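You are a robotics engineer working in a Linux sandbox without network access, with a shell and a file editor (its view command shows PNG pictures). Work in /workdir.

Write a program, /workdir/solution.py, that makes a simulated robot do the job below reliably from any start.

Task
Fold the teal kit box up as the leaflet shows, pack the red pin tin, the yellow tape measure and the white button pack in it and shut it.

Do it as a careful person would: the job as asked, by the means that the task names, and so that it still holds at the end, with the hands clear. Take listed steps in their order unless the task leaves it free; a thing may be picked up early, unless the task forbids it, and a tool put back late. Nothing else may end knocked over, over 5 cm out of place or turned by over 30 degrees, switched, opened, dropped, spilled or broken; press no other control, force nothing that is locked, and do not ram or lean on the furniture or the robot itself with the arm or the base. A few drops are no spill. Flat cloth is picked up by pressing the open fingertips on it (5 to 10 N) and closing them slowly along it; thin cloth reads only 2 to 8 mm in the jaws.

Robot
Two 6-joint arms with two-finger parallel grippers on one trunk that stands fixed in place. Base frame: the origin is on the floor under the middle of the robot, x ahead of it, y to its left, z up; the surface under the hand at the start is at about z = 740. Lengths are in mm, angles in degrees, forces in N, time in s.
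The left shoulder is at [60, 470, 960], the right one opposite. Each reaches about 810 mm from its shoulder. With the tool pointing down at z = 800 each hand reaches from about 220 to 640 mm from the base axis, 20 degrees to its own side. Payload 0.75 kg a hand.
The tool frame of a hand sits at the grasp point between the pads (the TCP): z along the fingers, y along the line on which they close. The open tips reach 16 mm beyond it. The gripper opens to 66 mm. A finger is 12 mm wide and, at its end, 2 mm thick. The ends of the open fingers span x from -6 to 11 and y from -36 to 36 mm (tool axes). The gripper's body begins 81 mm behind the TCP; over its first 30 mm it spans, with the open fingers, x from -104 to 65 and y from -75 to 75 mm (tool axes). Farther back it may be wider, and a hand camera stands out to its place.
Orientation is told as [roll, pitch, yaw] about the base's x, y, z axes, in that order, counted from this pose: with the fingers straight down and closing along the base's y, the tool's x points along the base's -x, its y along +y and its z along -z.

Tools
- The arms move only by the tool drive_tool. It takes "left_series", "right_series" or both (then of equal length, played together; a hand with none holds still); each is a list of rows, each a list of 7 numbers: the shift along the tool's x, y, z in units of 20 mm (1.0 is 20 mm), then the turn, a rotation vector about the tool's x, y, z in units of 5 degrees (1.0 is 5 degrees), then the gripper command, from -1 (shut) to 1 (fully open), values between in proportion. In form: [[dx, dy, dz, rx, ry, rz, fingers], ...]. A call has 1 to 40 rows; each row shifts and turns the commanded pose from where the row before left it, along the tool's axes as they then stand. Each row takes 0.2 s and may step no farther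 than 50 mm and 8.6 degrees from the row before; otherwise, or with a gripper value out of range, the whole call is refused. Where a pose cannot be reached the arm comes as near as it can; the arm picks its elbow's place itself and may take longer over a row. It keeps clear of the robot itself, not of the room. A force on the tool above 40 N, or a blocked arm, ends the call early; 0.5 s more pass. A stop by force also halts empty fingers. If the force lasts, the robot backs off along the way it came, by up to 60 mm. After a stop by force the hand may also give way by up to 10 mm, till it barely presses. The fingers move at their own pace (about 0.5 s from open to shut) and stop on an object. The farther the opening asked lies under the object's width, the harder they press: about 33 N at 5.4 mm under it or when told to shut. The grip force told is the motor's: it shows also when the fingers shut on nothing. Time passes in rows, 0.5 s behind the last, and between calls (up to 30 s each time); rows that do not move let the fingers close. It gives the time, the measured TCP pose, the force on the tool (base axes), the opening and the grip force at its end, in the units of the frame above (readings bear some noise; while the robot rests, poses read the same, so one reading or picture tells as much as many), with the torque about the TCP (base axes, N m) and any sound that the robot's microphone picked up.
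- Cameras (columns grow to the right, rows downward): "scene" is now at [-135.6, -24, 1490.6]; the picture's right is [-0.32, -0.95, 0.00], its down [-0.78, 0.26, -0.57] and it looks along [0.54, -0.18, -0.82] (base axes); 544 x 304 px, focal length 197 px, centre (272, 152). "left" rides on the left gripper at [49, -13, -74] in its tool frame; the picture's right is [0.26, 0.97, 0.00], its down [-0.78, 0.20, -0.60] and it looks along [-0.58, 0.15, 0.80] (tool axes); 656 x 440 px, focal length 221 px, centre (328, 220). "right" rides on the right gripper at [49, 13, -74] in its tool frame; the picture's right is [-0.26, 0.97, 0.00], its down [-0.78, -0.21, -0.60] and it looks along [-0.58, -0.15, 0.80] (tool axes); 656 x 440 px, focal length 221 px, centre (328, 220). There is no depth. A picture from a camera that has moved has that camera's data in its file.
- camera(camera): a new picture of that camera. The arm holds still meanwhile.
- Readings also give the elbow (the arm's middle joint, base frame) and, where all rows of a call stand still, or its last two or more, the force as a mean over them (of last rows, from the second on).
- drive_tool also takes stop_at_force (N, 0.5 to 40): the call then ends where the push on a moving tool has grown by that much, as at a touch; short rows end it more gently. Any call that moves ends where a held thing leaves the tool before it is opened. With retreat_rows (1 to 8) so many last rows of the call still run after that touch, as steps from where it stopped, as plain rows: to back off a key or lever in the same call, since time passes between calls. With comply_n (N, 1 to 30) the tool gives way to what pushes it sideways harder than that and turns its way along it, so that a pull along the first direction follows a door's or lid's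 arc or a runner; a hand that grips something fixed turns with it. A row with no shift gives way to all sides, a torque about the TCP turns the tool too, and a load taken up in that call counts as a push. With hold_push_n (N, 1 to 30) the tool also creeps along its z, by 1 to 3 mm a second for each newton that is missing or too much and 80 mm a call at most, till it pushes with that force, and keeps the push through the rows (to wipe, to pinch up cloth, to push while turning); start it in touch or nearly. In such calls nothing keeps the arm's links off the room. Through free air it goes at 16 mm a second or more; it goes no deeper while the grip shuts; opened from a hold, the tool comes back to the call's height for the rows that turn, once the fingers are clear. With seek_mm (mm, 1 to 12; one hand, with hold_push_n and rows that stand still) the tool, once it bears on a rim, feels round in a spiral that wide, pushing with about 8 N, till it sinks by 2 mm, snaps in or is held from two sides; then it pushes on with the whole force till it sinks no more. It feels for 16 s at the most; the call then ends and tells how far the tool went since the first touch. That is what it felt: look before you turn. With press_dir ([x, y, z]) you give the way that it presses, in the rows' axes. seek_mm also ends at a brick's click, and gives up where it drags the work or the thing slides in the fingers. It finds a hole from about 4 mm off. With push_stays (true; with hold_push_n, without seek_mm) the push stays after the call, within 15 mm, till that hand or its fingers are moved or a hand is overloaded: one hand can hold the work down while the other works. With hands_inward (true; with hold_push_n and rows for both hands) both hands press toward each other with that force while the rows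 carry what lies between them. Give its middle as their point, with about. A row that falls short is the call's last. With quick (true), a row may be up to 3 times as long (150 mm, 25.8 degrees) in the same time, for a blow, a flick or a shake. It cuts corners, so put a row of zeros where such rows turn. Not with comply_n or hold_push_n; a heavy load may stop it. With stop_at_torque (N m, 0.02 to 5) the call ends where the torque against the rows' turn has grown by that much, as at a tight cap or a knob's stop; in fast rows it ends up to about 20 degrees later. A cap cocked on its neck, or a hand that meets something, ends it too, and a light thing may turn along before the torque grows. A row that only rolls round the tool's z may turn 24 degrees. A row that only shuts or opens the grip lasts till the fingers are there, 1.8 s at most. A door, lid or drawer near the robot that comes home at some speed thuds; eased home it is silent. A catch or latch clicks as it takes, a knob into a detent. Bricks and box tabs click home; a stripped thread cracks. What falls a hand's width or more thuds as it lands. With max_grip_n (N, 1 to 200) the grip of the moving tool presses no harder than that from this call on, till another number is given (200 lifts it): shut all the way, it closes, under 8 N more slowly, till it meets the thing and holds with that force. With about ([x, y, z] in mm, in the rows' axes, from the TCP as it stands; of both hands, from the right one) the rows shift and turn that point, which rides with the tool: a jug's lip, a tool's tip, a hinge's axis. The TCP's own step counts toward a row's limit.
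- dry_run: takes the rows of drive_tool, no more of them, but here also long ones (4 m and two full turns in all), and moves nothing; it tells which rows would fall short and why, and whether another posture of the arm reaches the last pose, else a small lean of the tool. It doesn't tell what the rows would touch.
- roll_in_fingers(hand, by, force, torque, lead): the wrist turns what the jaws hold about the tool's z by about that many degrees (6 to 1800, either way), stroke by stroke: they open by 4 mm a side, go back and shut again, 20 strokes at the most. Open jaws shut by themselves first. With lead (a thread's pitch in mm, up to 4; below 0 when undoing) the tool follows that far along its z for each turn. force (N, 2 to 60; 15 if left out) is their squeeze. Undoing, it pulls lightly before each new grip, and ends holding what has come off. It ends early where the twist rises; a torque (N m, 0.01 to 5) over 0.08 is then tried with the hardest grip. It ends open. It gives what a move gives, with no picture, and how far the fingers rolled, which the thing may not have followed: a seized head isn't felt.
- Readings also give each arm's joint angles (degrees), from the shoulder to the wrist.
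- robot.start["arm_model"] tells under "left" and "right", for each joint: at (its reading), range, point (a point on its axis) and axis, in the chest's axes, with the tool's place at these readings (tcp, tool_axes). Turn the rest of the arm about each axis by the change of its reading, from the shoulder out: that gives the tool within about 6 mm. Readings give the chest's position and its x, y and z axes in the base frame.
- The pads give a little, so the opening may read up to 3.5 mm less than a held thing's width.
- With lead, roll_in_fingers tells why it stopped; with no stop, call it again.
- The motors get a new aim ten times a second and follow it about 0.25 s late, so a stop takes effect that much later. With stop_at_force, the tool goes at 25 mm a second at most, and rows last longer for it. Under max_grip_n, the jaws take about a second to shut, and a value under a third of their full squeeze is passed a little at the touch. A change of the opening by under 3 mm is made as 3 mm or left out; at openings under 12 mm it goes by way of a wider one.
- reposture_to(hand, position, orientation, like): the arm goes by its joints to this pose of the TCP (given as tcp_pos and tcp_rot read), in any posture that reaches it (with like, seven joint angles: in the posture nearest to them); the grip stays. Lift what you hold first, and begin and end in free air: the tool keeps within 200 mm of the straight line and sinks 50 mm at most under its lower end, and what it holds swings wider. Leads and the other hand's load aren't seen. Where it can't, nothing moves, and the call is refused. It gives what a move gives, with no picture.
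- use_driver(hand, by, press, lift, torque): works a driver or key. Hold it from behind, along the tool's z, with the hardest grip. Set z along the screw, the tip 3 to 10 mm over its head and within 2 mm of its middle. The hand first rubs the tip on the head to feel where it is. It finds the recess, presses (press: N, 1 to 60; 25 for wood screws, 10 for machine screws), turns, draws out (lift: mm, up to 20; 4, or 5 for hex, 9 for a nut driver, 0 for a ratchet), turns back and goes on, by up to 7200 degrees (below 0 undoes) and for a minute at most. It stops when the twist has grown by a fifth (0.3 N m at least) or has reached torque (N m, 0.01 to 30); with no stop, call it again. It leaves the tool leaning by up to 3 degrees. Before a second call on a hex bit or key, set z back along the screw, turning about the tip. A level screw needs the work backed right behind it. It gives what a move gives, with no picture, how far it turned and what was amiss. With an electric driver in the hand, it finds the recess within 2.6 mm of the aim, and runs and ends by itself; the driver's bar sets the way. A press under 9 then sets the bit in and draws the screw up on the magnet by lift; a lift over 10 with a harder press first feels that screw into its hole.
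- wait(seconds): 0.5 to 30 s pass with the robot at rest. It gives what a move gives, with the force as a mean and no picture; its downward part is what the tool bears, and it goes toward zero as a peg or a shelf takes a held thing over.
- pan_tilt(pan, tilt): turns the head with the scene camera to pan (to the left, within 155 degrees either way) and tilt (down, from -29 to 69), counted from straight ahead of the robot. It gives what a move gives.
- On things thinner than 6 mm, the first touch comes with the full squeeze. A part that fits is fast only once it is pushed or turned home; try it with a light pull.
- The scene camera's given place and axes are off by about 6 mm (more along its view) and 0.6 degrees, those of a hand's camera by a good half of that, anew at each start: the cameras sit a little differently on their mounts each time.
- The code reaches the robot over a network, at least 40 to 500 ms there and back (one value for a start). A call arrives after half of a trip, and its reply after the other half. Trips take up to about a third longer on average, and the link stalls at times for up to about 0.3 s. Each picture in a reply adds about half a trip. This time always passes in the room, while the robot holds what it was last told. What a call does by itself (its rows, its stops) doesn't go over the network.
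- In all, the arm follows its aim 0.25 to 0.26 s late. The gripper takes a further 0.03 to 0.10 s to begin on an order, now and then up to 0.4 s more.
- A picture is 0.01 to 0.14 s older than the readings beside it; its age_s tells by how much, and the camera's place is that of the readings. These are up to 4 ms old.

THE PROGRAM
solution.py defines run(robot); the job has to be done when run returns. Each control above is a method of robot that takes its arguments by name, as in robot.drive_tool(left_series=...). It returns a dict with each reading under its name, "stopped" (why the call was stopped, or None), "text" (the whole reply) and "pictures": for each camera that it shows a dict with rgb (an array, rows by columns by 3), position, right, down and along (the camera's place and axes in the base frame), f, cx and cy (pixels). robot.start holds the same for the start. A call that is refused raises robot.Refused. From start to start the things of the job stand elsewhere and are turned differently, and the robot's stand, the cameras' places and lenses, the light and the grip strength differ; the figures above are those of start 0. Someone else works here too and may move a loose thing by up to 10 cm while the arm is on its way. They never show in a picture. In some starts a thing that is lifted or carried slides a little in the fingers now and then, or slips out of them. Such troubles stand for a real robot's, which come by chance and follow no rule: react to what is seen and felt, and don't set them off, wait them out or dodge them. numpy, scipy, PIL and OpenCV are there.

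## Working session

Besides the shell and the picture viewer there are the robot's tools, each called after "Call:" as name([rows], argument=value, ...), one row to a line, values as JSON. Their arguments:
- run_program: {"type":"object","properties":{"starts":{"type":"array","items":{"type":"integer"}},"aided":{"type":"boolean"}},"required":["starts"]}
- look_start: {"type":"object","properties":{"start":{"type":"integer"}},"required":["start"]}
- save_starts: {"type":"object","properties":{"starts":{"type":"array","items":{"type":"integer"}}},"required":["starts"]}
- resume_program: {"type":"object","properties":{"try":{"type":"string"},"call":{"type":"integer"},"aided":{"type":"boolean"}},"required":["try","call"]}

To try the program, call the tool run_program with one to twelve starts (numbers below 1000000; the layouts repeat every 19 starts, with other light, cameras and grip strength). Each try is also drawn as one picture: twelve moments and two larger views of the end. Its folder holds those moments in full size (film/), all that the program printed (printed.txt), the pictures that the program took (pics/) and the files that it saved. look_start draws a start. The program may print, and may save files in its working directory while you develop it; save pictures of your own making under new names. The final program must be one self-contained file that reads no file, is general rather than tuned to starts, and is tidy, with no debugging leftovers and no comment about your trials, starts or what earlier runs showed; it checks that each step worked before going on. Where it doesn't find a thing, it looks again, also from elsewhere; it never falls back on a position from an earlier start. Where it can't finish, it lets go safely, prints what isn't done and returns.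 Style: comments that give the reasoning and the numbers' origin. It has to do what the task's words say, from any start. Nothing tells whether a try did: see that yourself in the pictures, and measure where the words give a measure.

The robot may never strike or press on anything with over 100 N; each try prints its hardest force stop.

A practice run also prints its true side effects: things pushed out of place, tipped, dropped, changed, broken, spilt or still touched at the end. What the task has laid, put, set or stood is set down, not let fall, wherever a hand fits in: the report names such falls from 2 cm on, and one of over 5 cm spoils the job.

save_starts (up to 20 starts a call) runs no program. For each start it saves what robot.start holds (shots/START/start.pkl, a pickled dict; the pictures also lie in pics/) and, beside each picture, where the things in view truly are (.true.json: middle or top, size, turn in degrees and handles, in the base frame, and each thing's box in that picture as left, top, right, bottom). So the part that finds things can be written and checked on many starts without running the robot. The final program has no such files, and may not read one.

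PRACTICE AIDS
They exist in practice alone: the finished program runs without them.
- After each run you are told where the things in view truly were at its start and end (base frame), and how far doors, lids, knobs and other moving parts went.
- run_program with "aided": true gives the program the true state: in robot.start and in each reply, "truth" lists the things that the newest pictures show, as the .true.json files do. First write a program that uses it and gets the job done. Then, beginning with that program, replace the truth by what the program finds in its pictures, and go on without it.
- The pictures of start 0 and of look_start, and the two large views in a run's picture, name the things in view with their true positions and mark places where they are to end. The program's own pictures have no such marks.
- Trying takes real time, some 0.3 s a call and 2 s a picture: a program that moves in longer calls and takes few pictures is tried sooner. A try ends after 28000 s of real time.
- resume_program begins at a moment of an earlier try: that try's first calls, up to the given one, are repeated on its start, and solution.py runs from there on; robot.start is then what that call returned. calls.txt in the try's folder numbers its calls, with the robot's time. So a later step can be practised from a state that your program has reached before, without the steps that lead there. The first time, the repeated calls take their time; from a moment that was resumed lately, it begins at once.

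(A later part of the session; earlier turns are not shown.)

```bash
cd /workdir/dev; cat src/g_tray.py
```

```text
# ---------------------------------------------------------------------------------------------
# The ears and the front wall: one hand holds the floor down while the other folds.
# ---------------------------------------------------------------------------------------------
# An ear that was bent so far rests at about 77 degrees, and the wall pushes it the rest of the way.
EAR_BEND = {'front': 155.0, 'back': 143.0}
# The slope of the hand that goes under the front flap; at a lesser one its rail would meet the things on the board.
WEDGE, FLATTEST = 48.0, 33.0
# The top of the front wall is bent so far beforehand; a little further, the flap would meet the hand that holds the wall.
TOP_BEND = 118.0


def holding(box, hand, v, elevation, push, spin=0):
    """A hand that comes along the blank from its own side and presses on the middle line of the floor."""
    return touching(box.at(0, v, CARD), aim(box['yaw'] - 90 * SIDE[hand], elevation, spin), box.R @ push)


def ear_bend(name):
    return EAR_BEND[name.split()[1]]


def ear_hands(name):
    """The hand that pushes an ear, and the one that holds the floor."""
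    return HANDS if 'back' in name else HANDS[::-1]


def ear_poses(box, name, angles, elevation):
    """The open hand straddles an ear's end, and the tip of its outer finger takes the ear round. It pushes
    low down and far out: a push at the rim would fold the side, on which the ear hangs, instead."""
    panel, lever, poses = PANELS[name], 47.0, []
    s, t = np.sign(panel.outline[0])
    for angle in angles:
        bent = box.but({name: angle, panel.parent: np.interp(angle, [30, 90], [box[panel.parent], 87])})
        R = aim(box['yaw'] - 90 * t + s * t * np.interp(angle, [60, 135], [0, 35]), elevation)
        finger, upper = R[:, 1] * np.sign(R[:, 1] @ box.R[:, 0] * s), R[:, 0] * np.sign(R[2, 0])
        tip = bent.at(s * np.interp(angle, [0, 60, 140], [107, 113, 102]), t * (EAR_CREASE + lever), 0, name) - 4.7 * upper
        opening = np.interp(angle, [15, 90], [40, 16])
        push = bent.inward(name) * crease_moment(name, box[name], angle) / lever - Z * np.interp(angle, [60, 100], [0, 2])
        poses.append(Pose(tip - finger * opening / 2, R, opening, push))
    return poses


def ear_step(name):
    def step(box):
        pusher, holder = ear_hands(name)
        # Planned for upright sides, also while they still lie flat.
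        box = box.but({side: max(box[side], 80) for side in ('far', 'near')})
        points = raised(box, [name, PANELS[name].parent])
        for elevation in (55, 63):
            poses = ear_poses(box, name, (min(box[name], 60) - 15, 60, 100, ear_bend(name)), elevation)
            for steep in (50, 62):
                hold = holding(box, holder, 45 * SIDE[holder], steep, -17 * Z)
                yield Way((elevation, hold), {pusher: [poses[0].free(65), *poses], holder: [hold.free(70), hold]},
                          min(clearance(poses, points), clearance([hold], raised(box))) + 6)
    return step


def front_angle(box):
    return box['front'] + box['top'] + box['inner']


def on_flap(box, elevation, finger, tip, opening, push):
    """The right hand comes along the blank and closes in its direction. The tip of its upper finger (1) or
    of its lower one (-1) is at a point."""
    R = aim(box['yaw'] + 90, elevation, -90)
    half = R[:, 1] * np.sign(R[:, 1] @ box.R[:, 1]) * finger * opening / 2
    return Pose(tip - half, R, opening, push, np.cross(half, push))


def bent_front(box, front, top, inner):
    return box.but(front=front, top=top, inner=inner)


def front_view(box):
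    """Where the right hand waits and looks while it works on the front."""
    return Pose(box.at(0, -175, 125), aim(box['yaw'] + 90, 58, -90), FULL_OPENING)


def floor_hold(box):
    """The left hand holding the floor down. It leans toward the front, against the push that the other hand gives."""
    return holding(box, 'left', 60, 44, vec(0, -1.5, -18))


def with_ears(box):
    """The box as it will be once its sides and ears are folded."""
    return box.but({side: max(box[side], 80) for side in ('far', 'near')}).but({ear: max(box[ear], 70) for ear in EARS})


def wall_hold(box):
    """The left hand reaching through between the ears, and holding the front wall flat on the table."""
    return holding(box, 'left', -102, 46, vec(0, -1.5, -20))


def wedge_pose(box):
    """The lower fingertip of the right hand under the rim of the front flap, as that lies while the front wall is flat."""
    rim = box.but(front=0).at(0, INNER_END, 0, 'inner')
    tip = rim + 12 * box.R[:, 1] + Z * (max(rim[2] - 16, TABLE + 2.5) - rim[2])
    return on_flap(box, WEDGE, -1, tip, 36, 0 * Z)


def raising_pose(box, front, top, force):
    """The lower fingertip pushing on the inner wall. Of the creases that are free, the one farthest away gives."""
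    bent = bent_front(box, front, top, box['inner'] + 2 * force)
    return on_flap(box, WEDGE, -1, bent.at(0, INNER_END + 13, 0, 'inner'), 36, force * bent.inward('inner'))


def creasing_pose(box, top, force):
    """The shut right hand pushing the flap over, beside the left hand's fingers."""
    bent = bent_front(box, 0, top, box['inner'] + 2 * force)
    return touching(bent.at(-36, INNER_CREASE - 27, 0, 'inner'), aim(box['yaw'] + 90, 42, -90), force * bent.inward('inner'), Z)


def crease_step(box):
    box = with_ears(box)
    floor, wall, wedge = floor_hold(box), wall_hold(box), wedge_pose(box)
    right = [front_view(box), wedge.shifted(-26 * Y), raising_pose(box, 0, 66, 3), creasing_pose(box, TOP_BEND, 4)]
    for elevation in (80, 65):
        for side, s in (('far', 1), ('near', -1)):
            pinch = Pose(box.at(s * (HALF_WIDTH + 28), 0, CARD / 2, side), aim(box['yaw'] - 90, elevation), 28)
            way = Way(pinch, {'left': [pinch.free(70), floor, wall], 'right': right},
                      min(clearance([pinch], raised(box, [side])), clearance([floor], raised(box))) + 6)
            way.poses['left'].append(pinch)
            yield way


def rolling_pose(box, front, top, inner, radius, push, lean):
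    """The upper fingertip on the inner wall, so many mm from its crease, and the lower one on the front wall. The fingers'
    faces part by 6 degrees each, so the hand goes beyond the upright to lay the lower one flat on the wall."""
    bent, V = bent_front(box, front, top, inner), box.R[:, 1]
    tip, wall = bent.at(0, INNER_CREASE - radius, 0, 'inner'), bent.inward('front')
    across = tip - bent.at(0, -HALF_DEPTH - 36, 0, 'front')
    elevation = np.clip(angle_of(across @ V, across[2]), FLATTEST, 95)
    opening = across @ wall / ((sin(elevation) * V + cos(elevation) * Z) @ wall)
    pose = on_flap(box, elevation, 1, tip, np.clip(opening, 9, FULL_OPENING), box.R @ vec(0, *push))
    return pose.but(R=pose.R @ rot(Y, -lean))


def standing_pose(box, front, force):
    """The lower finger under the top of the front wall; the flap passes between the open jaws."""
    bent, slope = box.but(front=front), max(front, FLATTEST + 5)
    corner = bent.at(0, TOP_CREASE, 0, 'front')
    tip = corner + box.R @ vec(0, cos(slope), -sin(slope)) * min(12, (corner[2] - TABLE - 2) / sin(slope))
    return on_flap(box, np.interp(front, [55, 85], [FLATTEST + 5, FLATTEST]), -1, tip, FULL_OPENING, force * bent.inward('front'))


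def rolling_poses(box, lean):
    """The jaws roll the top and the inner wall over the ears. The front wall has to stand first: an inner wall that
    came down on the ears before would drag them inward and then jam on them. For the same reason the flap is let up
    once, after it has pushed the ears level. In the end the upper tip is at the wall's very rim, since the tabs rub
    hard on the floor before they reach their slots."""
    bend = box['top'] + box['inner']
    rolling = [rolling_pose(box, front, top, inner, radius, (2, -down), lean) for front, top, inner, radius, down in (
        (86, 58, 2, 27, 0.3), (88, 70, 3, 31, 1), (89, 82, 4, 34, 2), (90, 90, 7, 36, 4), (88, 68, 3, 35, 0), (89, 84, 5, 37, 2),
        (90, 90, 16, 38, 6), (90, 86, 36, 39, 6), (90, 86, 52, 40, 5), (90, 88, 62, 43, 6), (90, 90, 65, 46, 7))
        if top + inner > bend + 3 or inner > 50]
    standing = [standing_pose(box, front, 2.6) for front in np.linspace(box['front'], 88, 5)]
    return [standing[0].free().shifted(-75 * standing[0].R[:, 2]), standing[0].free(), *standing[1:], *rolling]


def roll_step(box):
    box = with_ears(box)
    if box['top'] + box['inner'] < 45:
        box = bent_front(box, 10, 55, 0)
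    hold, points = floor_hold(box), raised(bent_front(box, 90, 90, 90), ['front', 'top', 'inner', *EARS])
    for lean in (0, 8, 16, 22):
        poses = rolling_poses(box, lean)
        yield Way(lean, {'left': [hold.free(70), hold], 'right': [front_view(box), poses[1], poses[5], poses[-4], poses[-1]]},
                  min(clearance([hold], raised(box)), clearance(poses[-1:], points)) + 6)


def on_ridge(box, push):
    """The right hand lying on the top of the front wall, which a fingertip would slip off."""
    R = aim(box['yaw'] + 90, FLATTEST)
    return Pose(box.at(0, -72, WALL + CARD + 0.5) + 14 * R[:, 2] + 10.4 * R[:, 0] * np.sign(R[2, 0]), R, 0, box.R @ vec(0, *push))


class Tray(Folder):
    def push_ear(self, name, elevation, hold):
        body, box, (pusher, holder) = self.body, self.box, ear_hands(name)
        poses = ear_poses(box, name, np.linspace(box[name] - 15, ear_bend(name), 25), elevation)
        self.press(holder, hold.placed(box.placing))
        body.fly(pusher, poses[0], step=12, within=2)
        body.follow(pusher, poses[1:], every=4, limit=(12, 10))
        # The way back stays low, so that the finger does not lift the ear and tip the side.
        low = self.arms[pusher].goal.p[2]
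        back = [pose.free(low - pose.p[2]) for pose in ear_poses(box, name, np.linspace(ear_bend(name), 50, 6), elevation)]
        body.move(pusher, *back, back[-1].free(30), step=10)
        body.fly(pusher, back[-1].free(85))
        self.let_go(holder)
        self.box = box.but({name: set_after(ear_bend(name))})
        self.observe(pusher, holder)

    def fold_ear(self, name, later):
        for _ in range(4):
            if self.box[name] > 60:
                return
            self.push_ear(name, *self.get_ready(ear_step(name), later))
        if self.box[name] < 50:
            raise Failed(f'the {name} does not stay folded')

    def get_under_front(self, pinch):
        """The flat flap offers no hold. So the left hand tips the blank up by a side, and the right puts a finger under it."""
        body, box, V = self.body, self.box, self.box.R[:, 1]
        wedge, pinch = wedge_pose(box), pinch.placed(box.placing)
        body.fly('right', wedge.shifted(-34 * V).free(30), wedge.shifted(-26 * V), within=2)
        if box.at(0, INNER_END, 0, 'inner')[2] > TABLE + 16:
            body.fly('right', wedge, step=8, within=2.5)
            return
        shut = pinch.but(opening=0)
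        body.fly('left', pinch.free(32), pinch, step=12)
        body.play({'left': [shut] * 6}, max_grip_n=12)
        body.move('left', shut.free(42), step=10)
        body.fly('right', wedge, step=8, within=2.5)
        body.move('left', shut.free(3), pinch.free(3), pinch.free(4), pinch.free(50), step=8)

    def crease_front(self, pinch):
        """Breaks the front wall's crease, and bends the first crease of its top far over. Of the top's two creases, the one
        that has been bent further stays the softer. It has to be the first: a top that lags leaves the tabs too high."""
        body, box, V = self.body, self.box, self.box.R[:, 1]
        self.get_under_front(pinch)
        if box['front'] < 8:
            self.press('left', floor_hold(box))
            body.follow('right', [raising_pose(box, a, box['top'] + 4, 1.6) for a in np.linspace(8, 56, 6)], every=3, limit=(5, 6), step=8)
            body.move('right', raising_pose(box, 35, box['top'], 0), raising_pose(box, 15, box['top'], 0), wedge_pose(box), step=14)
            self.let_go('left', 45)
        wall = wall_hold(box)
        body.fly('left', wall.free(70), wall.free(22), within=2)
        body.move('left', wall.free(), wall, step=4)
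        body.follow('right', [raising_pose(box, 0, a, 3) for a in np.linspace(box['top'] + 8, 66, 6)], every=3, limit=(5, 6), step=7)
        back = [raising_pose(box, 0, a, 0) for a in (50, 34)]
        clear = creasing_pose(box, 36, 0).shifted(-32 * V)
        body.move('right', *back, back[-1].shifted(-30 * V), clear, clear, step=12)
        body.follow('right', [creasing_pose(box, a, 4) for a in np.linspace(50, TOP_BEND, 8)], every=2, limit=(10, 8), step=8)
        body.move('right', *[creasing_pose(box, a, 0) for a in (100, 75, 55)], creasing_pose(box, 55, 0).shifted(-25 * V), step=12)
        self.box = bent_front(box, 10, 55, box['inner'])

    def roll_front(self, lean):
        body, arm, V, poses = self.body, self.arms['right'], self.box.R[:, 1], rolling_poses(self.box, lean)
        body.fly('right', poses[0], step=16, within=2.5)
        body.fly('right', poses[1].shifted(-14 * poses[1].R[:, 2]), step=10, within=2)
        rolled = body.follow('right', poses[1:], limit=(6, 9), step=6, max_grip_n=20)
        for _ in range(3):
            if rolled and arm.pose.p[2] > poses[-1].p[2] + 1.5:
                rolled = body.follow('right', poses[-1:] * 2, limit=(6, 12))
        if rolled:
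            # The jaws shut about the outer finger, with hardly a push downward, which would only add to the tabs' friction.
            here = poses[-1].but(p=arm.pose.p, push=2 * V - 3 * Z)
            shut = here.shifted((9 - arm.opening) / 2 * V).but(opening=0)
            body.play({'right': [here] * 3 + [here.toward(shut, share) for share in np.linspace(0.1, 1, 10)] + [shut] * 2}, max_grip_n=200)
        closed = arm.opening < 12
        arm.ahead, here = np.zeros(3), arm.pose.but(opening=arm.goal.opening)
        body.move('right', here, here.but(opening=20), here.but(opening=44), step=6)
        body.move('right', here.but(opening=56).free(65), step=10)
        self.box = bent_front(self.box, 90, 76, 103) if closed else bent_front(self.box, 52, 55, 40)

    def press_ridge(self):
        """The tabs stand over their slots, and a push on the wall's top sends them home."""
        body, ridge = self.body, on_ridge(self.box, (0, 0))
        body.fly('right', ridge.free(30), ridge.free(10), within=2)
        for down in (8, 17, 24):
            if down < 20 or 'click' not in body.heard:
                body.move('right', on_ridge(self.box, (2, -down)), step=4)
        self.let_go('right')
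        self.box = bent_front(self.box, 90, 90, 90)

    def lock_front(self):
        body, done = self.body, []
        body.heard = ''
        while 'click' not in body.heard or front_angle(self.box) < 255:
            stage = 'crease' if self.box['top'] + self.box['inner'] < 45 else 'roll'
            if done.count(stage) > VARIANT['tries']:
                raise Failed('the front wall does not lock')
            done.append(stage)
            if stage == 'crease':
                self.crease_front(self.get_ready(crease_step, [roll_step]))
            else:
                lean = self.get_ready(roll_step)
                self.press('left', floor_hold(self.box))
                if front_angle(self.box) < 255 or done.count(stage) % 2 == 0:
                    self.roll_front(lean)
                    body.fly('right', front_view(self.box))
                    self.observe('right')
                if front_angle(self.box) >= 255:
                    self.press_ridge()
            body.fly('right', front_view(self.box))
            self.let_go('left', 70)
            self.observe(*HANDS)
```

```bash
cd /workdir/dev; cat src/h_lid.py src/i_pack.py src/j_job.py
```

```text
# ---------------------------------------------------------------------------------------------
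# The back wall and the lid.
# ---------------------------------------------------------------------------------------------
LIFTED = 58.0
# With the lid folded so far, the tuck flap's rim is 20 mm over the front wall. It clears that wall from 100 degrees on.
AJAR, TUCKED = 62.0, 112.0


def made_up(box):
    """The box as it will be once its front is locked and the lid's flaps are folded."""
    return box.but({name: max(box[name], 88) for name in ('far', 'near', 'front', 'top', 'inner', 'far wing', 'near wing')},
                   tuck=max(box['tuck'], 45))


def lifting_pose(box, wing, back, opening):
    """The left hand on a wing, by which it lifts the lid. It pulls outward as well, so that the lid's own crease stays straight."""
    bent, s = box.but(back=back), np.sign(PANELS[wing].outward[0])
    R = aim(box['yaw'] - 90, 62 + back + box['lid'])
    pull = (1.8 * bent.inward('back') + 2.5 * bent.frame('back')[1][:, 1]) * (back > box['back'])
    return Pose(bent.at(s * (WING_CREASE + 22), 195, CARD / 2, wing), R, opening, pull)


def lid_pose(box, back, lid, radius, force):
    """The shut left hand pushing on the lid from behind, so many mm from its crease."""
    bent = box.but(back=back, lid=lid)
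    R = aim(box['yaw'] - 90, np.interp(back + lid, [40, 90, 160], [18, 32, 55]))
    return touching(bent.at(0, LID_CREASE + radius, 0, 'lid'), R, force * bent.inward('lid'), bent.inward('lid'))


def behind_lid(box, radius):
    start = lid_pose(box, box['back'], box['lid'], radius, 0)
    return [start.shifted(60 * box.R[:, 1]), start.shifted(12 * box.R[:, 1])]


def closing_pose(box, back, lid, force, brace=0.0):
    """The upper fingertip of the left hand on the lid, and the lower one behind the back wall. That keeps the wall upright,
    which the wings need to pass the ears, and braces the box against a push from the front."""
    bent, V = box.but(back=back, lid=lid), box.R[:, 1]
    tip = bent.at(0, LID_CREASE + 48, 0, 'lid')
    across = tip - bent.at(0, HALF_DEPTH + 38, 0, 'back')
    # While the lid still overhangs, the hand lies flat and half shut, to fit in between it and the table.
    R = aim(box['yaw'] - 90, max(angle_of(-across @ V, across[2]), np.clip(back + lid - 27, 12, 24)), 90)
    opening = np.interp(back + lid, [55, 100], [14, length(across)])
    half, push = R[:, 1] * np.sign(R[:, 1] @ (Z - V)) * opening / 2, force * bent.inward('lid')
    return Pose(tip - half, R, opening, push - brace * V, np.cross(half, push + brace * V))


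def closing_start(box):
    start = closing_pose(box, box['back'], box['lid'], 0)
    return [start.shifted(box.R @ vec(0, 75, 25)), start.shifted(16 * box.R[:, 1])]


def tuck_pose(box, lid, tuck):
    """The shut right hand pushing on the tuck flap from the front."""
    bent, radius = box.but(back=90, lid=lid, tuck=tuck), 23
    force = min(crease_moment('tuck', box['tuck'], tuck), 180) / radius
    return Pose(bent.at(0, TUCK_CREASE + radius, 0, 'tuck') - 2 * bent.inward('tuck'), aim(box['yaw'] + 90, 45, -90), 0, force * bent.inward('tuck'))


def on_lid(box, down):
    return touching(box.at(0, -52, WALL + CARD), aim(box['yaw'] + 90, 50, -90), -down * Z)


def back_step(box):
    box = made_up(box)
    rest, upright = box.but(back=max(box['back'], set_after(LIFTED))), box.but(back=92)
    pushing = [*behind_lid(rest, 122), lid_pose(box, 92, 0, 122, 2)]
    for wing in ('far wing', 'near wing'):
        lifting = [lifting_pose(box, wing, box['back'], 28).free(70)] + [lifting_pose(box, wing, a, 0) for a in (0, LIFTED)]
        for v, elevation, spin in ((20, 56, -90), (8, 64, -90), (20, 56, 0), (-5, 76, -90), (-5, 70, 0)):
            hold = holding(box, 'right', v, elevation, -14 * Z, spin)
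            yield Way((wing, hold), {'left': lifting * (box['back'] < 18) + pushing, 'right': [hold.free(80), hold]},
                      clearance([hold], raised(upright)) + 4)


def shut_step(box):
    box = made_up(box)
    if box['back'] < 25:
        box = box.but(back=45, lid=10)
    left = [*closing_start(box), closing_pose(box, 90, 30, 4), closing_pose(box, 90, 88, 10)]
    right = [on_ridge(box, (0, 0)).free(50), on_ridge(box, (3, -14)), tuck_pose(box, AJAR, 40), tuck_pose(box, 77, 100)]
    yield Way((), {'left': left, 'right': right}, AMPLE)


class Lid(Tray):
    def lift_lid(self, wing):
        body, box = self.body, self.box
        start = lifting_pose(box, wing, box['back'], 28)
        body.fly('left', start.free(32), within=2)
        body.fly('left', start, step=10)
        body.play({'left': [start.but(opening=0)] * 6}, max_grip_n=14)
        body.follow('left', [lifting_pose(box, wing, a, 0) for a in np.linspace(box['back'], LIFTED, 9)[1:]], every=4, limit=(6, 6), step=12)
        down = [lifting_pose(box, wing, a, 0).free() for a in np.linspace(LIFTED, set_after(LIFTED), 4)]
        loose = down[-1].but(opening=30)
        body.move('left', *down, loose, loose, loose.shifted(-55 * loose.R[:, 2]), step=12)
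        self.box = box.but(back=set_after(LIFTED))

    def raise_back(self, wing, hold):
        body = self.body
        self.press('right', hold.placed(self.box.placing))
        if self.box['back'] < 18:
            self.lift_lid(wing)
            self.go('left', behind_lid(self.box, 122)[0])
            self.observe('left')
        box = self.box
        if box['back'] >= 18:
            angles = [(a, box['lid'] + 10) for a in np.linspace(box['back'], 90, 7)] + [(90, 22), (90, 32)]
            body.fly('left', behind_lid(box, 122)[1], within=3)
            body.follow('left', [lid_pose(box, a, lid, 122, a / 50) for a, lid in angles], every=3, step=12)
            self.box = box.but(back=set_after(90), lid=set_after(32))
            body.move('left', *[lid_pose(box, a, lid, 122, 0) for a, lid in np.linspace((90, 32), (40, 8), 6)],
                      behind_lid(self.box, 122)[0], step=16)
        self.let_go('right', 80)
        self.observe(*HANDS)

    def fold_back(self, later):
        for _ in range(4):
            if self.box['back'] > 28:
                return
            self.raise_back(*self.get_ready(back_step, later))
        if self.box['back'] < 25:
            raise Failed('the back wall does not stay up')

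    def push_shut(self):
        body, box, V, (left, right) = self.body, self.box, self.box.R[:, 1], self.arms.values()
        self.press('right', on_ridge(box, (3, -14)))
        body.fly('left', closing_start(box)[1], step=12, within=2.5)
        # The back wall has to stand before the wings come down, which is from 43 degrees of the lid on.
        rising = np.linspace((box['back'], box['lid'] + 6), (90, max(box['lid'] + 6, 30)), 6)
        body.follow('left', [closing_pose(box, back, lid, 2.5) for back, lid in rising], every=2, limit=(8, 8), step=9)
        body.follow('left', [closing_pose(box, 91, lid, 4, 1.5) for lid in (36, 42, 49, 56)], limit=(8, 8), step=6, max_grip_n=20)
        self.let_go('right', 6)
        body.follow('left', [closing_pose(box, 90, AJAR, 4)] * 2, limit=(8, 8))
        first = tuck_pose(box, AJAR, box['tuck'] - 35).free()
        body.fly('right', right.goal.shifted(-62 * V), first.shifted(vec(0, 0, 6) - 42 * V), first, step=12, within=2)
        body.look('right')

        def both(lid, tuck, force):
            """A step of both hands, each led on by what it lacks."""
            pusher = tuck_pose(box, lid, tuck)
            poses = {'left': closing_pose(box, 90, lid, force, 0.7 * pusher.push @ V), 'right': pusher}
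            body.play({hand: body.path(hand, [pose.shifted(self.arms[hand].ahead)], 4) for hand, pose in poses.items()})
            for hand, pose in poses.items():
                self.arms[hand].ahead = np.clip(self.arms[hand].ahead + 0.6 * (pose.p - self.arms[hand].pose.p), -9, 9)

        for tuck in (*np.linspace(box['tuck'], TUCKED, 5), TUCKED):
            both(AJAR, tuck, 3.5)
        for lid, tuck in ((66, 112), (70, 112), (73, 110), (76, 106), (77, 104)):
            both(lid, tuck, 5)
        body.look('right')
        body.follow('left', [closing_pose(box, 90, 80, 8)], limit=(8, 8))
        here = right.pose.but(opening=0)
        body.move('right', here.free(2).shifted(-8 * V), here.free(16).shifted(-32 * V), step=5)
        body.follow('left', [closing_pose(box, 90, lid, 9) for lid in (84, 88)], limit=(8, 8))
        body.fly('right', right.goal.free(30), on_lid(box, 0).free(36), step=12)
        body.look('right')
        for down in (0, 8, 17):
            body.move('right', on_lid(box, down), step=4)
        self.let_go('left', 4)
        body.fly('left', left.goal.but(opening=FULL_OPENING).shifted(box.R @ vec(0, 10, 25)), left.goal.shifted(box.R @ vec(0, 90, 80)), step=12)
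        self.let_go('right', 10)
        body.fly('right', front_view(box))
        self.box = box.but(back=89, lid=91, tuck=89)
        self.observe(*HANDS)

    def shut(self):
        for _ in range(2):
            self.get_ready(shut_step)
            self.push_shut()
            if self.box['back'] + self.box['lid'] > 170 and self.box['lid'] > 84:
                return
        raise Failed('the lid does not stay shut')


# ---------------------------------------------------------------------------------------------
# Packing.
# ---------------------------------------------------------------------------------------------
# Where each may lie in the box, as (u, v, direction of its length). These leave room for the fingers
# beside it, and for the wings and the tuck flap along the walls.
SLOTS = {'red pin tin': ((-39, 25, 0), (-31, 26, 90)), 'white button pack': ((39, 25, 0), (31, 25, 90)),
         'yellow tape measure': ((0, -33, 90),)}


class Packer(Lid):
    def best_pick(self, thing, tilt):
        """The margin and the pose with which the right hand takes a thing at a tilt."""
        turns = (0, 180) if thing.length > thing.width else (0, 45, 90, 135, 180, 225, 270, 315)
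        picks = [(lean, thing.grip(thing.yaw + turn, tilt, FULL_OPENING, lean)) for lean in (0, 7, -7, 14, -14) for turn in turns]
        rated = [(min(AMPLE, *(self.margin('right', pose, False) for pose in (pick, pick.free(80)))) - abs(lean) / 2
                  - abs(self.arms['right'].joints(pick)[5]) / 100 + 1, pick) for lean, pick in picks]
        return max(rated, key=lambda pair: pair[0])

    def pack_step(self, name):
        def step(box):
            box = made_up(box).but(back=max(box['back'], 46))
            points, thing = raised(box), self.things[name]
            for tilt in (0, 12, -12, 25, -25):
                reach, pick = self.best_pick(thing, tilt)
                for u, v, yaw in SLOTS[name]:
                    for turn in (0, 180):
                        put = Thing(name, box.at(u, v, CARD), yaw).grip(yaw + turn, tilt, thing.width + 7)
                        yield Way((pick, put), {'right': [put.free(85), put]}, min(reach, clearance([put], points) + 8))
        return step

    def pack(self, name, later):
        body, arm, step = self.body, self.arms['right'], self.pack_step(name)
        if self.choose(step)[0] < -10:
            raise Failed(f'the right hand cannot bring the {name} into the box')
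        pick, put = self.choose(step)[1].settings
        self.go('right', pick.free(90))
        self.find_things()
        pick, put = self.choose(step)[1].settings
        thing, put = self.things[name], put.placed(self.box.placing)
        body.fly('right', pick.free(30), within=1.5)
        body.fly('right', pick, step=8, within=2.5)
        body.play({'right': [pick.but(opening=0)] * 8}, max_grip_n=12)
        body.fly('right', pick.but(opening=0).free(85), step=14)
        self.go('right', put.but(opening=0).free(85))
        body.look('right')
        body.fly('right', put.but(opening=0).free(55), within=1.5)
        body.fly('right', put.but(opening=0).free(8), step=8, within=1.5)
        body.move('right', put.but(opening=0, push=-2 * Z), step=3)
        body.play({'right': [put] * 4})
        body.fly('right', put.free(20), put.free(95), step=10)
        self.observe('right')


# ---------------------------------------------------------------------------------------------
# The job.
# ---------------------------------------------------------------------------------------------
class Job(Packer):
    def survey(self):
        body = self.body
        views = [View(name, picture) for name, picture in body.robot.start['pictures'].items()]
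        maps = sum(card_map(view, view.given) * (1 if view.name == 'scene' else 0.3) for view in views)
        _, box = search_blank(maps, np.arange(-60, 61, 3))
        body.fly('right', self.PARK['right'])
        views = []
        for hand, s in SIDE.items():
            x, y = box['x'], box['y'] + (60 if hand == 'left' else -30)
            for dx, dy, z, R in ((-20, 90, 900, aim(-90 * s, 90, 15 * s)), (-20, 20, 850, aim(-80 * s, 60, 90 * s)),
                                 (-40, 20, 870, aim(0, 105)), (10, 20, 850, aim(-60 * s, 55, -100 * s)),
                                 (-10, 60, 850, aim(-90 * s, 80))):
                pose = Pose((max(x + dx, 290), y + dy * s, z), R, FULL_OPENING)
                while inside_range(self.arms[hand].joints(pose)) < 6 and abs(pose.p[1]) < 400:
                    pose = pose.shifted(vec(-5, 20 * s, 0))
                body.fly(hand, *self.arms[hand].swing(self.arms[hand].goal, pose)[1:], step=32)
                views.append(body.look(hand))
            body.fly(hand, *self.arms[hand].swing(self.arms[hand].goal, self.PARK[hand])[1:], step=32)
        body.look('right')
        views.append(body.look('scene'))
        cals, body.scene_error, self.box, misses = calibrate(views, box)
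        for hand, arm in self.arms.items():
            arm.cal = cals[hand]
            arm.goal = arm.pose
        return misses

    def fold_sides(self):
        self.fold('far', 80, 76, *VARIANT['side'], [strokes_on('near')])
        self.fold('near', 80, 76, *VARIANT['side'], [ear_step(EARS[0])])

    def fold_ears(self):
        for i, name in enumerate(EARS):
            self.fold_ear(name, [*map(ear_step, EARS[i + 1:]), crease_step, roll_step])

    def fold_flaps(self):
        later = [strokes_on('near wing'), strokes_on('tuck')]
        self.fold('far wing', 89, 86, 165, 24, 14, later)
        self.fold('near wing', 89, 86, 165, 24, 14, later[1:])
        self.fold('tuck', *VARIANT['tuck'], 24, 14, [])

    def stand_back(self):
        self.find_things()
        steps = [back_step, *map(self.pack_step, SIZES), shut_step]
        if min(self.choose(step)[0] for step in steps) < 3:
            self.slide(self.best_placing(steps[0], steps[1:]))
        self.fold_back(steps[1:])

    def pack_all(self):
        self.park('left')
        for name in SIZES:
            self.pack(name, [])
```

```bash
cd /workdir/dev; cat src/b_watch.py src/b_x_things.py
```

```text
# ---------------------------------------------------------------------------------------------
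# Following the box. After each step its place and creases are searched for about what the step
# should have left, and then fitted. A sight is a view with the camera that took it.
# ---------------------------------------------------------------------------------------------
# What speaks for an edge: rows by what shows just inside it, columns by what shows just outside.
EVIDENCE = np.zeros((6, 6), np.float32)
EVIDENCE[ROOM], EVIDENCE[TEAL] = -1, (0.2, 0.4, 1, 0, 1, 0.2)
# How far the edges move (mm) for each degree of a crease, or each unit of the placing.
LEVERS = {**dict.fromkeys(CREASES, 0.9), 'x': 1, 'y': 1, 'yaw': 2.6, 'front': 1.5, 'back': 3.0, 'lid': 2.6}
EARS = ('far back ear', 'near back ear', 'far front ear', 'near front ear')
# The angles at which a crease can be at rest.
RESTS = {**dict.fromkeys(CREASES, (-4, 98)), **dict.fromkeys(EARS, (-45, 125)), 'inner': (-10, 120), 'lid': (-20, 98)}
# Creases that are searched together, since either moves the same edges.
SEARCHES = [('far',), ('near',), *zip(EARS), ('front', 'top'), ('top', 'inner'), ('back', 'lid'), ('far wing',), ('near wing',), ('tuck',)]
# A fitted box, its values' standard errors, the cameras' errors, and the share and count of its edge points that were borne out.
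Fit = namedtuple('Fit', 'box errors cameras share count')


def shape_in(view, camera, corners):
    """The convex outline of some points in a picture, as far as they lie in front of the camera."""
    depth = view.depth(camera, corners) - 15
    a, b = np.nonzero((depth[:, None] > 0) & (depth < 0))
    cuts = corners[a] + (corners[b] - corners[a]) * (depth[a] / (depth[a] - depth[b]))[:, None]
    pixels = np.round(view.project(camera, np.vstack([corners[depth > 0], cuts]))).astype(np.int32)
    return cv2.convexHull(pixels) if len(pixels) else np.zeros((1, 1, 2), np.int32)


class Clues:
    """What a picture shows of some panels: the teal and the rims that the box's other, known panels do not explain."""

    def __init__(self, view, camera, box, known):
        self.view, self.camera = view, camera
        faces, rims = np.zeros((2, view.height, view.width), np.uint8)
        for name in known:
            p, R = box.frame(name)
            corners = np.array([(*corner, height) for corner in PANELS[name].outline for height in (0, CARD)])
            shape = shape_in(view, camera, p + corners @ R.T)
            cv2.polylines(cv2.fillConvexPoly(faces, shape, 1), [shape], True, 1, 3)
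            cv2.polylines(rims, [shape], True, int(R[2, 2] < 0.9), 9 if view.name in HANDS else 3)
        self.kind = np.where(faces & (view.kind == TEAL), np.uint8(KNOWN), view.kind)
        self.rim = np.minimum(cv2.dilate(view.rim, np.ones((3, 3))) / 12, 1) * (1 - rims)

    def shown(self, image, local):
        return self.view.nearest(image, local[..., :2] * (self.view.f / np.maximum(local[..., 2:], 1e-3)) + np.float32(self.view.centre))

    def agreement(self, boxes, name, blur):
        """How well a panel of each of a stack of boxes agrees with the picture, where it may be off by blur mm.
        One panel may hide another, so only bare room inside a panel counts against it."""
        (p, R), every = boxes.frame(name), int(np.clip(blur / 1.5, 2, 4))
        middle, out, cut = (part[::every] for part in EDGES[name])
        origin = np.float32((p - self.camera[0]) @ self.camera[1])[..., None, :]
        axes = np.float32(np.swapaxes(R, -1, -2) @ self.camera[1])
        middle, out, normal = origin + np.float32(middle) @ axes, np.float32(out) @ axes, axes[..., 2:, :]
        face = middle - normal * np.sign(np.sum(origin * normal, -1, keepdims=True)) * CARD / 2
        step = out * np.maximum(middle[..., 2:] * 1.5 / self.view.f, np.float32(blur))
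        score = EVIDENCE.take(self.shown(self.kind, face - step) * len(EVIDENCE) + self.shown(self.kind, face + step))
        if blur < 5:
            score += self.shown(self.rim, middle) * (cut & (np.sum(middle * out, -1) < 0))
        return score.sum(-1) * every / 2


def search(sights, box, doubt, keys, names, known=(), least=0.0):
    """Searches some of the box's values on a coarse grid and then on a fine one, by the look of some panels.
    The less a value is in doubt, the more it takes to change it."""
    clues = [Clues(view, camera, box, known) for view, camera in sights]
    levers, found = np.array([LEVERS[key] for key in keys]), box
    spans = np.maximum(np.minimum([3.5 * doubt[key] for key in keys], 100) * levers, least)
    # The grid's step (mm) is as fine as some hundred trials allow.
    step = max(2.5, (np.prod(2 * spans) / (600 + 50 * least)) ** (1 / len(keys)))
    while True:
        grid = np.meshgrid(*[found[key] + np.arange(-n, n + 1) * step / lever for key, n, lever in zip(keys, np.ceil(spans / step), levers)])
        trials = found.but({key: np.clip(values.ravel(), *RESTS.get(key, (-np.inf, np.inf))) for key, values in zip(keys, grid)})
        score = sum(clue.agreement(trials, name, max(2.5, 0.8 * step)) for clue in clues for name in names)
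        score = score - sum(((trials[key] - box[key]) / max(doubt[key], least / lever)) ** 2 for key, lever in zip(keys, levers))
        found = found.but({key: trials[key][score.argmax()] for key in keys})
        if step < 3:
            return found
        spans, step = np.full(len(keys), step), max(2.5, step / 3)


def fit_box(sights, box, doubt):
    """Fits the box, and a small error of each camera, to the edges."""
    keys = [*PLACE, *CREASES]
    # What the calibration leaves: about 2.5 mm and 0.4 degrees for a hand's camera; the scene camera does not move.
    spread = np.concatenate([[doubt[key] for key in keys]] + [np.repeat((2.5, 0.4) if view.name in HANDS else (1, 0.07), 3) for view, _ in sights])

    def unpack(x):
        errors = x[len(keys):].reshape(-1, 6)
        return [moved(camera, error) for (_, camera), error in zip(sights, errors)], box.but({key: box[key] + d for key, d in zip(keys, x)})

    def misses(x):
        cameras, placed = unpack(x)
        return np.concatenate([m.misses(camera, placed) for m, camera in zip(matches, cameras)])

    x = np.zeros(len(spread))
    for reach in (8, 5, 3):
        cameras, placed = unpack(x)
        matches = [Matches(view, camera, placed, reach if view.name in HANDS else reach / 2) for (view, _), camera in zip(sights, cameras)]
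        by_box, by_camera = zip(*[m.slopes(camera, placed) for m, camera in zip(matches, cameras)])
        x, errors = robust_fit(misses, spread, x, reach / 3, np.hstack([np.vstack(by_box), block_diag(*by_camera)]))
    good = np.sum(np.abs(misses(x)) < 1.2)
    return Fit(unpack(x)[1], dict(zip(keys, errors)), x[len(keys):].reshape(-1, 6), good / max(sum(m.due for m in matches), 1), good)


def follow_box(sights, box, doubt, wide=0.0):
    """Finds the box near where it should be, or within wide mm of that."""
    loose = {part for name in CREASES if doubt[name] > 10 for part in hanging_on(name)}
    found = search(sights, box, doubt, PLACE, [name for name in PANELS if name not in loose], least=wide)
    for keys in SEARCHES:
        moving = hanging_on(keys[0])
        if max(doubt[key] for key in keys) > 2:
            # Panels on a loose crease that is searched later would mislead.
            later = {part for name in hanging_on(keys[-1])[1:] if doubt[name] > 10 and name != 'inner' for part in hanging_on(name)}
            found = search(sights, found, doubt, keys, [name for name in moving if name not in later],
                           [name for name in PANELS if name not in loose and name not in moving])
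            loose -= set(moving) - later
    return fit_box(sights, found, doubt)


# ---------------------------------------------------------------------------------------------
# The other things on the table. Each has a known outline, which is slid over the pictures till
# its colour is on the inner side of that outline and not on the outer one.
# ---------------------------------------------------------------------------------------------
# Length, width and height (mm), in the order of packing.
TIN, TAPE, PACK = SIZES = {'red pin tin': (66, 44, 20), 'yellow tape measure': (50, 50, 19), 'white button pack': (70, 46, 21)}
BOARD_TOP = TABLE + 9


def rectangle(long, wide):
    return np.array([(-1, -1), (1, -1), (1, 1), (-1, 1)]) * [long / 2, wide / 2]


def ramp(values, low, high):
    return np.clip((values - low) / (high - low), 0, 1)


def likeness(view, name, on_card=False):
    """How much each pixel looks like a thing; nan where the robot or the card hides what is there."""
    red, green, blue = cv2.split(view.rgb.astype(np.float32) + 8)
    # In wood, green lies midway between red and blue; in the tin it is level with blue, even where its gloss turns it pink.
    image = {TIN: lambda: ramp((red + blue - 2 * green) / red, 0.03, 0.2),
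             TAPE: lambda: ramp((np.minimum(red, green) - blue) / np.maximum(red, green), 0.34, 0.56),
             # White is told by its step in brightness alone, which is a quarter even against the light table.
             PACK: lambda: np.log(np.minimum(red, blue)) / 0.25,
             'board': lambda: ramp(1 - blue / red, 0.2, 0.42),
             'leaflet': lambda: ramp((green + blue) / red, 2.4, 3.0)}[name]()
    hidden = (UNSEEN, DARK) if name != PACK or on_card else (UNSEEN, DARK, TEAL)
    return np.where(np.isin(view.kind, hidden if name in (PACK, 'board') else UNSEEN), np.nan, image)


def locate(sights, images, shape, level, middle, spans, steps):
    """Searches placings (x, y, yaw) about a middle, on ever finer grids. A shape is the points of its edges, their outward
    directions, and which of them show only from their outer side; level(placings) is the height of its foot, or nan.
    Gives the best placing, and the share of its edges that the best of the pictures bears out."""
    points, outward, sided = shape
    spans, steps = vec(*spans), vec(*steps)

    def shares(placings):
        R = np.swapaxes(rot(Z, placings[:, 2]), -1, -2)
        at, out = np.c_[placings[:, :2], level(placings)][:, None] + points @ R, outward @ R
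        for (view, camera), image in zip(sights, images):
            # An edge is blurred over about 3 px.
            blur = np.maximum(1.5 * view.depth(camera, at)[..., None] / view.f, 0.7 * steps[0])
            inner, outer = (view.sample(image, view.project(camera, at + side * blur * out), np.nan) for side in (-1, 1))
            shown = ~sided | (np.sum((camera[0] - at) * out, -1) > 0)
            yield np.nansum(np.clip(inner - outer, -1, 1) * shown, 1) / np.sum(~sided)

    while True:
        axes = [centre + np.arange(-n, n + 1) * step for centre, n, step in zip(middle, np.ceil(spans / steps), steps)]
        placings = np.stack(np.meshgrid(*axes), -1).reshape(-1, 3)
        placings = placings[np.isfinite(level(placings))]
        scores = np.concatenate([sum(shares(some)) for some in np.array_split(placings, len(placings) // 2000 + 1)])
        middle = placings[scores.argmax()]
        if steps[0] < 0.6:
            return middle, max(shares(middle[None]))[0]
        spans, steps = np.minimum(spans, 1.5 * steps), steps / 2.5


def on_table(placings):
    return np.full(len(placings), TABLE)


class Leaflet:
    """It stands on a foot line 420 mm long, is 265 mm high and leans back by 30 degrees."""
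    # Its two large, dark drawings, as (leftward from the middle, up the sheet).
    DRAWINGS = ([(-165, 15), (-87, 15), (-87, 84), (-165, 84)], [(14, 17), (80, 47), (81, 67), (39, 91), (-28, 68), (-27, 43)])
    SHEET = np.array([Y, vec(sin(30), 0, cos(30)), 0 * Z])

    def __init__(self, foot, yaw):
        self.foot, self.R = vec(foot[0], foot[1], TABLE), rot(Z, yaw)

    @classmethod
    def find(cls, sights, box):
        """It faces the robot from beyond the blank."""
        points, outward = (np.vstack(part) @ cls.SHEET for part in zip(*(along_outline(drawing, 28, 0) for drawing in cls.DRAWINGS)))
        placing, share = locate(sights, [likeness(view, 'leaflet') for view, _ in sights], (points, outward, np.zeros(len(points), bool)),
                                on_table, (box['x'] + 230, box['y'] + 50, 0), (140, 200, 24), (14, 14, 8))
        return cls(placing, placing[2]) if share > 0.4 else None

    def gap(self, points, beside=0.0):
        local = (points - self.foot) @ self.R
        local[..., 0] = local[..., 0] * cos(30) - local[..., 2] * sin(30)
        return block_gap(local, vec(0, -210 - beside, -50), vec(400, 210 + beside, 265 + beside)) - 4

    def blank_out(self, view, camera):
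        """Its drawings are teal as well; patches of teal that lie wholly on it are not to be taken for the box."""
        corners = self.foot + np.array([(y, up, 0) for y in (-210, 210) for up in (0, 306)]) @ self.SHEET @ self.R.T
        sheet = cv2.fillConvexPoly(np.zeros_like(view.kind), shape_in(view, camera, corners), 1)
        count, patches = cv2.connectedComponents(np.uint8(view.kind == TEAL), connectivity=4)
        on, off = (np.bincount(patches[sheet == side], minlength=count) for side in (1, 0))
        view.kind[(patches > 0) & (on > 20 * off)[patches]] = DARK


class Board:
    """The notions board, 100 by 270 mm, taken as high as the things on it."""

    def __init__(self, centre, yaw):
        self.centre, self.R = vec(centre[0], centre[1], TABLE), rot(Z, yaw)

    @classmethod
    def find(cls, sights):
        points, outward = along_outline(rectangle(100, 270), 30, 6)
        placing, share = locate(sights, [likeness(view, 'board') for view, _ in sights], (points, outward, np.zeros(len(points), bool)),
                                on_table, (450, -240, 0), (210, 240, 90), (15, 15, 10))
        return cls(placing, placing[2]) if share > 0.35 else None

    def gap(self, points):
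        return block_gap((points - self.centre) @ self.R, vec(-50, -135, -50), vec(50, 135, 31))


class Thing:
    """A thing to be packed: the middle of its underside, and the direction of its length."""

    def __init__(self, name, foot, yaw):
        self.name, self.foot, self.yaw = name, np.array(foot, float), yaw
        self.length, self.width, self.height = SIZES[name]

    @classmethod
    def find(cls, name, sights, level, middle, spans, on_card=False):
        """Looks for it within spans of a placing. Gives it, or None, and how well it shows."""
        long, wide, high = SIZES[name]
        outline = rectangle(long, wide) if long > wide else (wide / 2 - 0.5) * np.array([(cos(a), sin(a)) for a in range(0, 360, 24)])
        # The edges are rounded off by about 2 mm.
        (top, outward), (foot, _) = (along_outline(outline, 12, height) for height in (high - 2, 2))
        shape = (np.vstack([top, foot]), np.vstack([outward, outward]), np.arange(2 * len(top)) >= len(top))
        placing, share = locate(sights, [likeness(view, name, on_card) for view, _ in sights], shape, level, middle,
                                (*spans[:2], spans[2] * (long > wide)), (9, 9, 22.5))
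        return cls(name, (*placing[:2], level(placing[None])[0]), placing[2]), share

    def grip(self, heading, tilt, opening, lean=0.0):
        """The hand across its width, tilted along its length and leaning sideways, the tips 4 mm over its foot."""
        R = rot(rot(Z, heading) @ X, lean) @ aim(heading, 90 - tilt)
        return Pose(self.foot + (10 + abs(lean) / 4) * Z + 6 * R[:, 2], R, opening)
```

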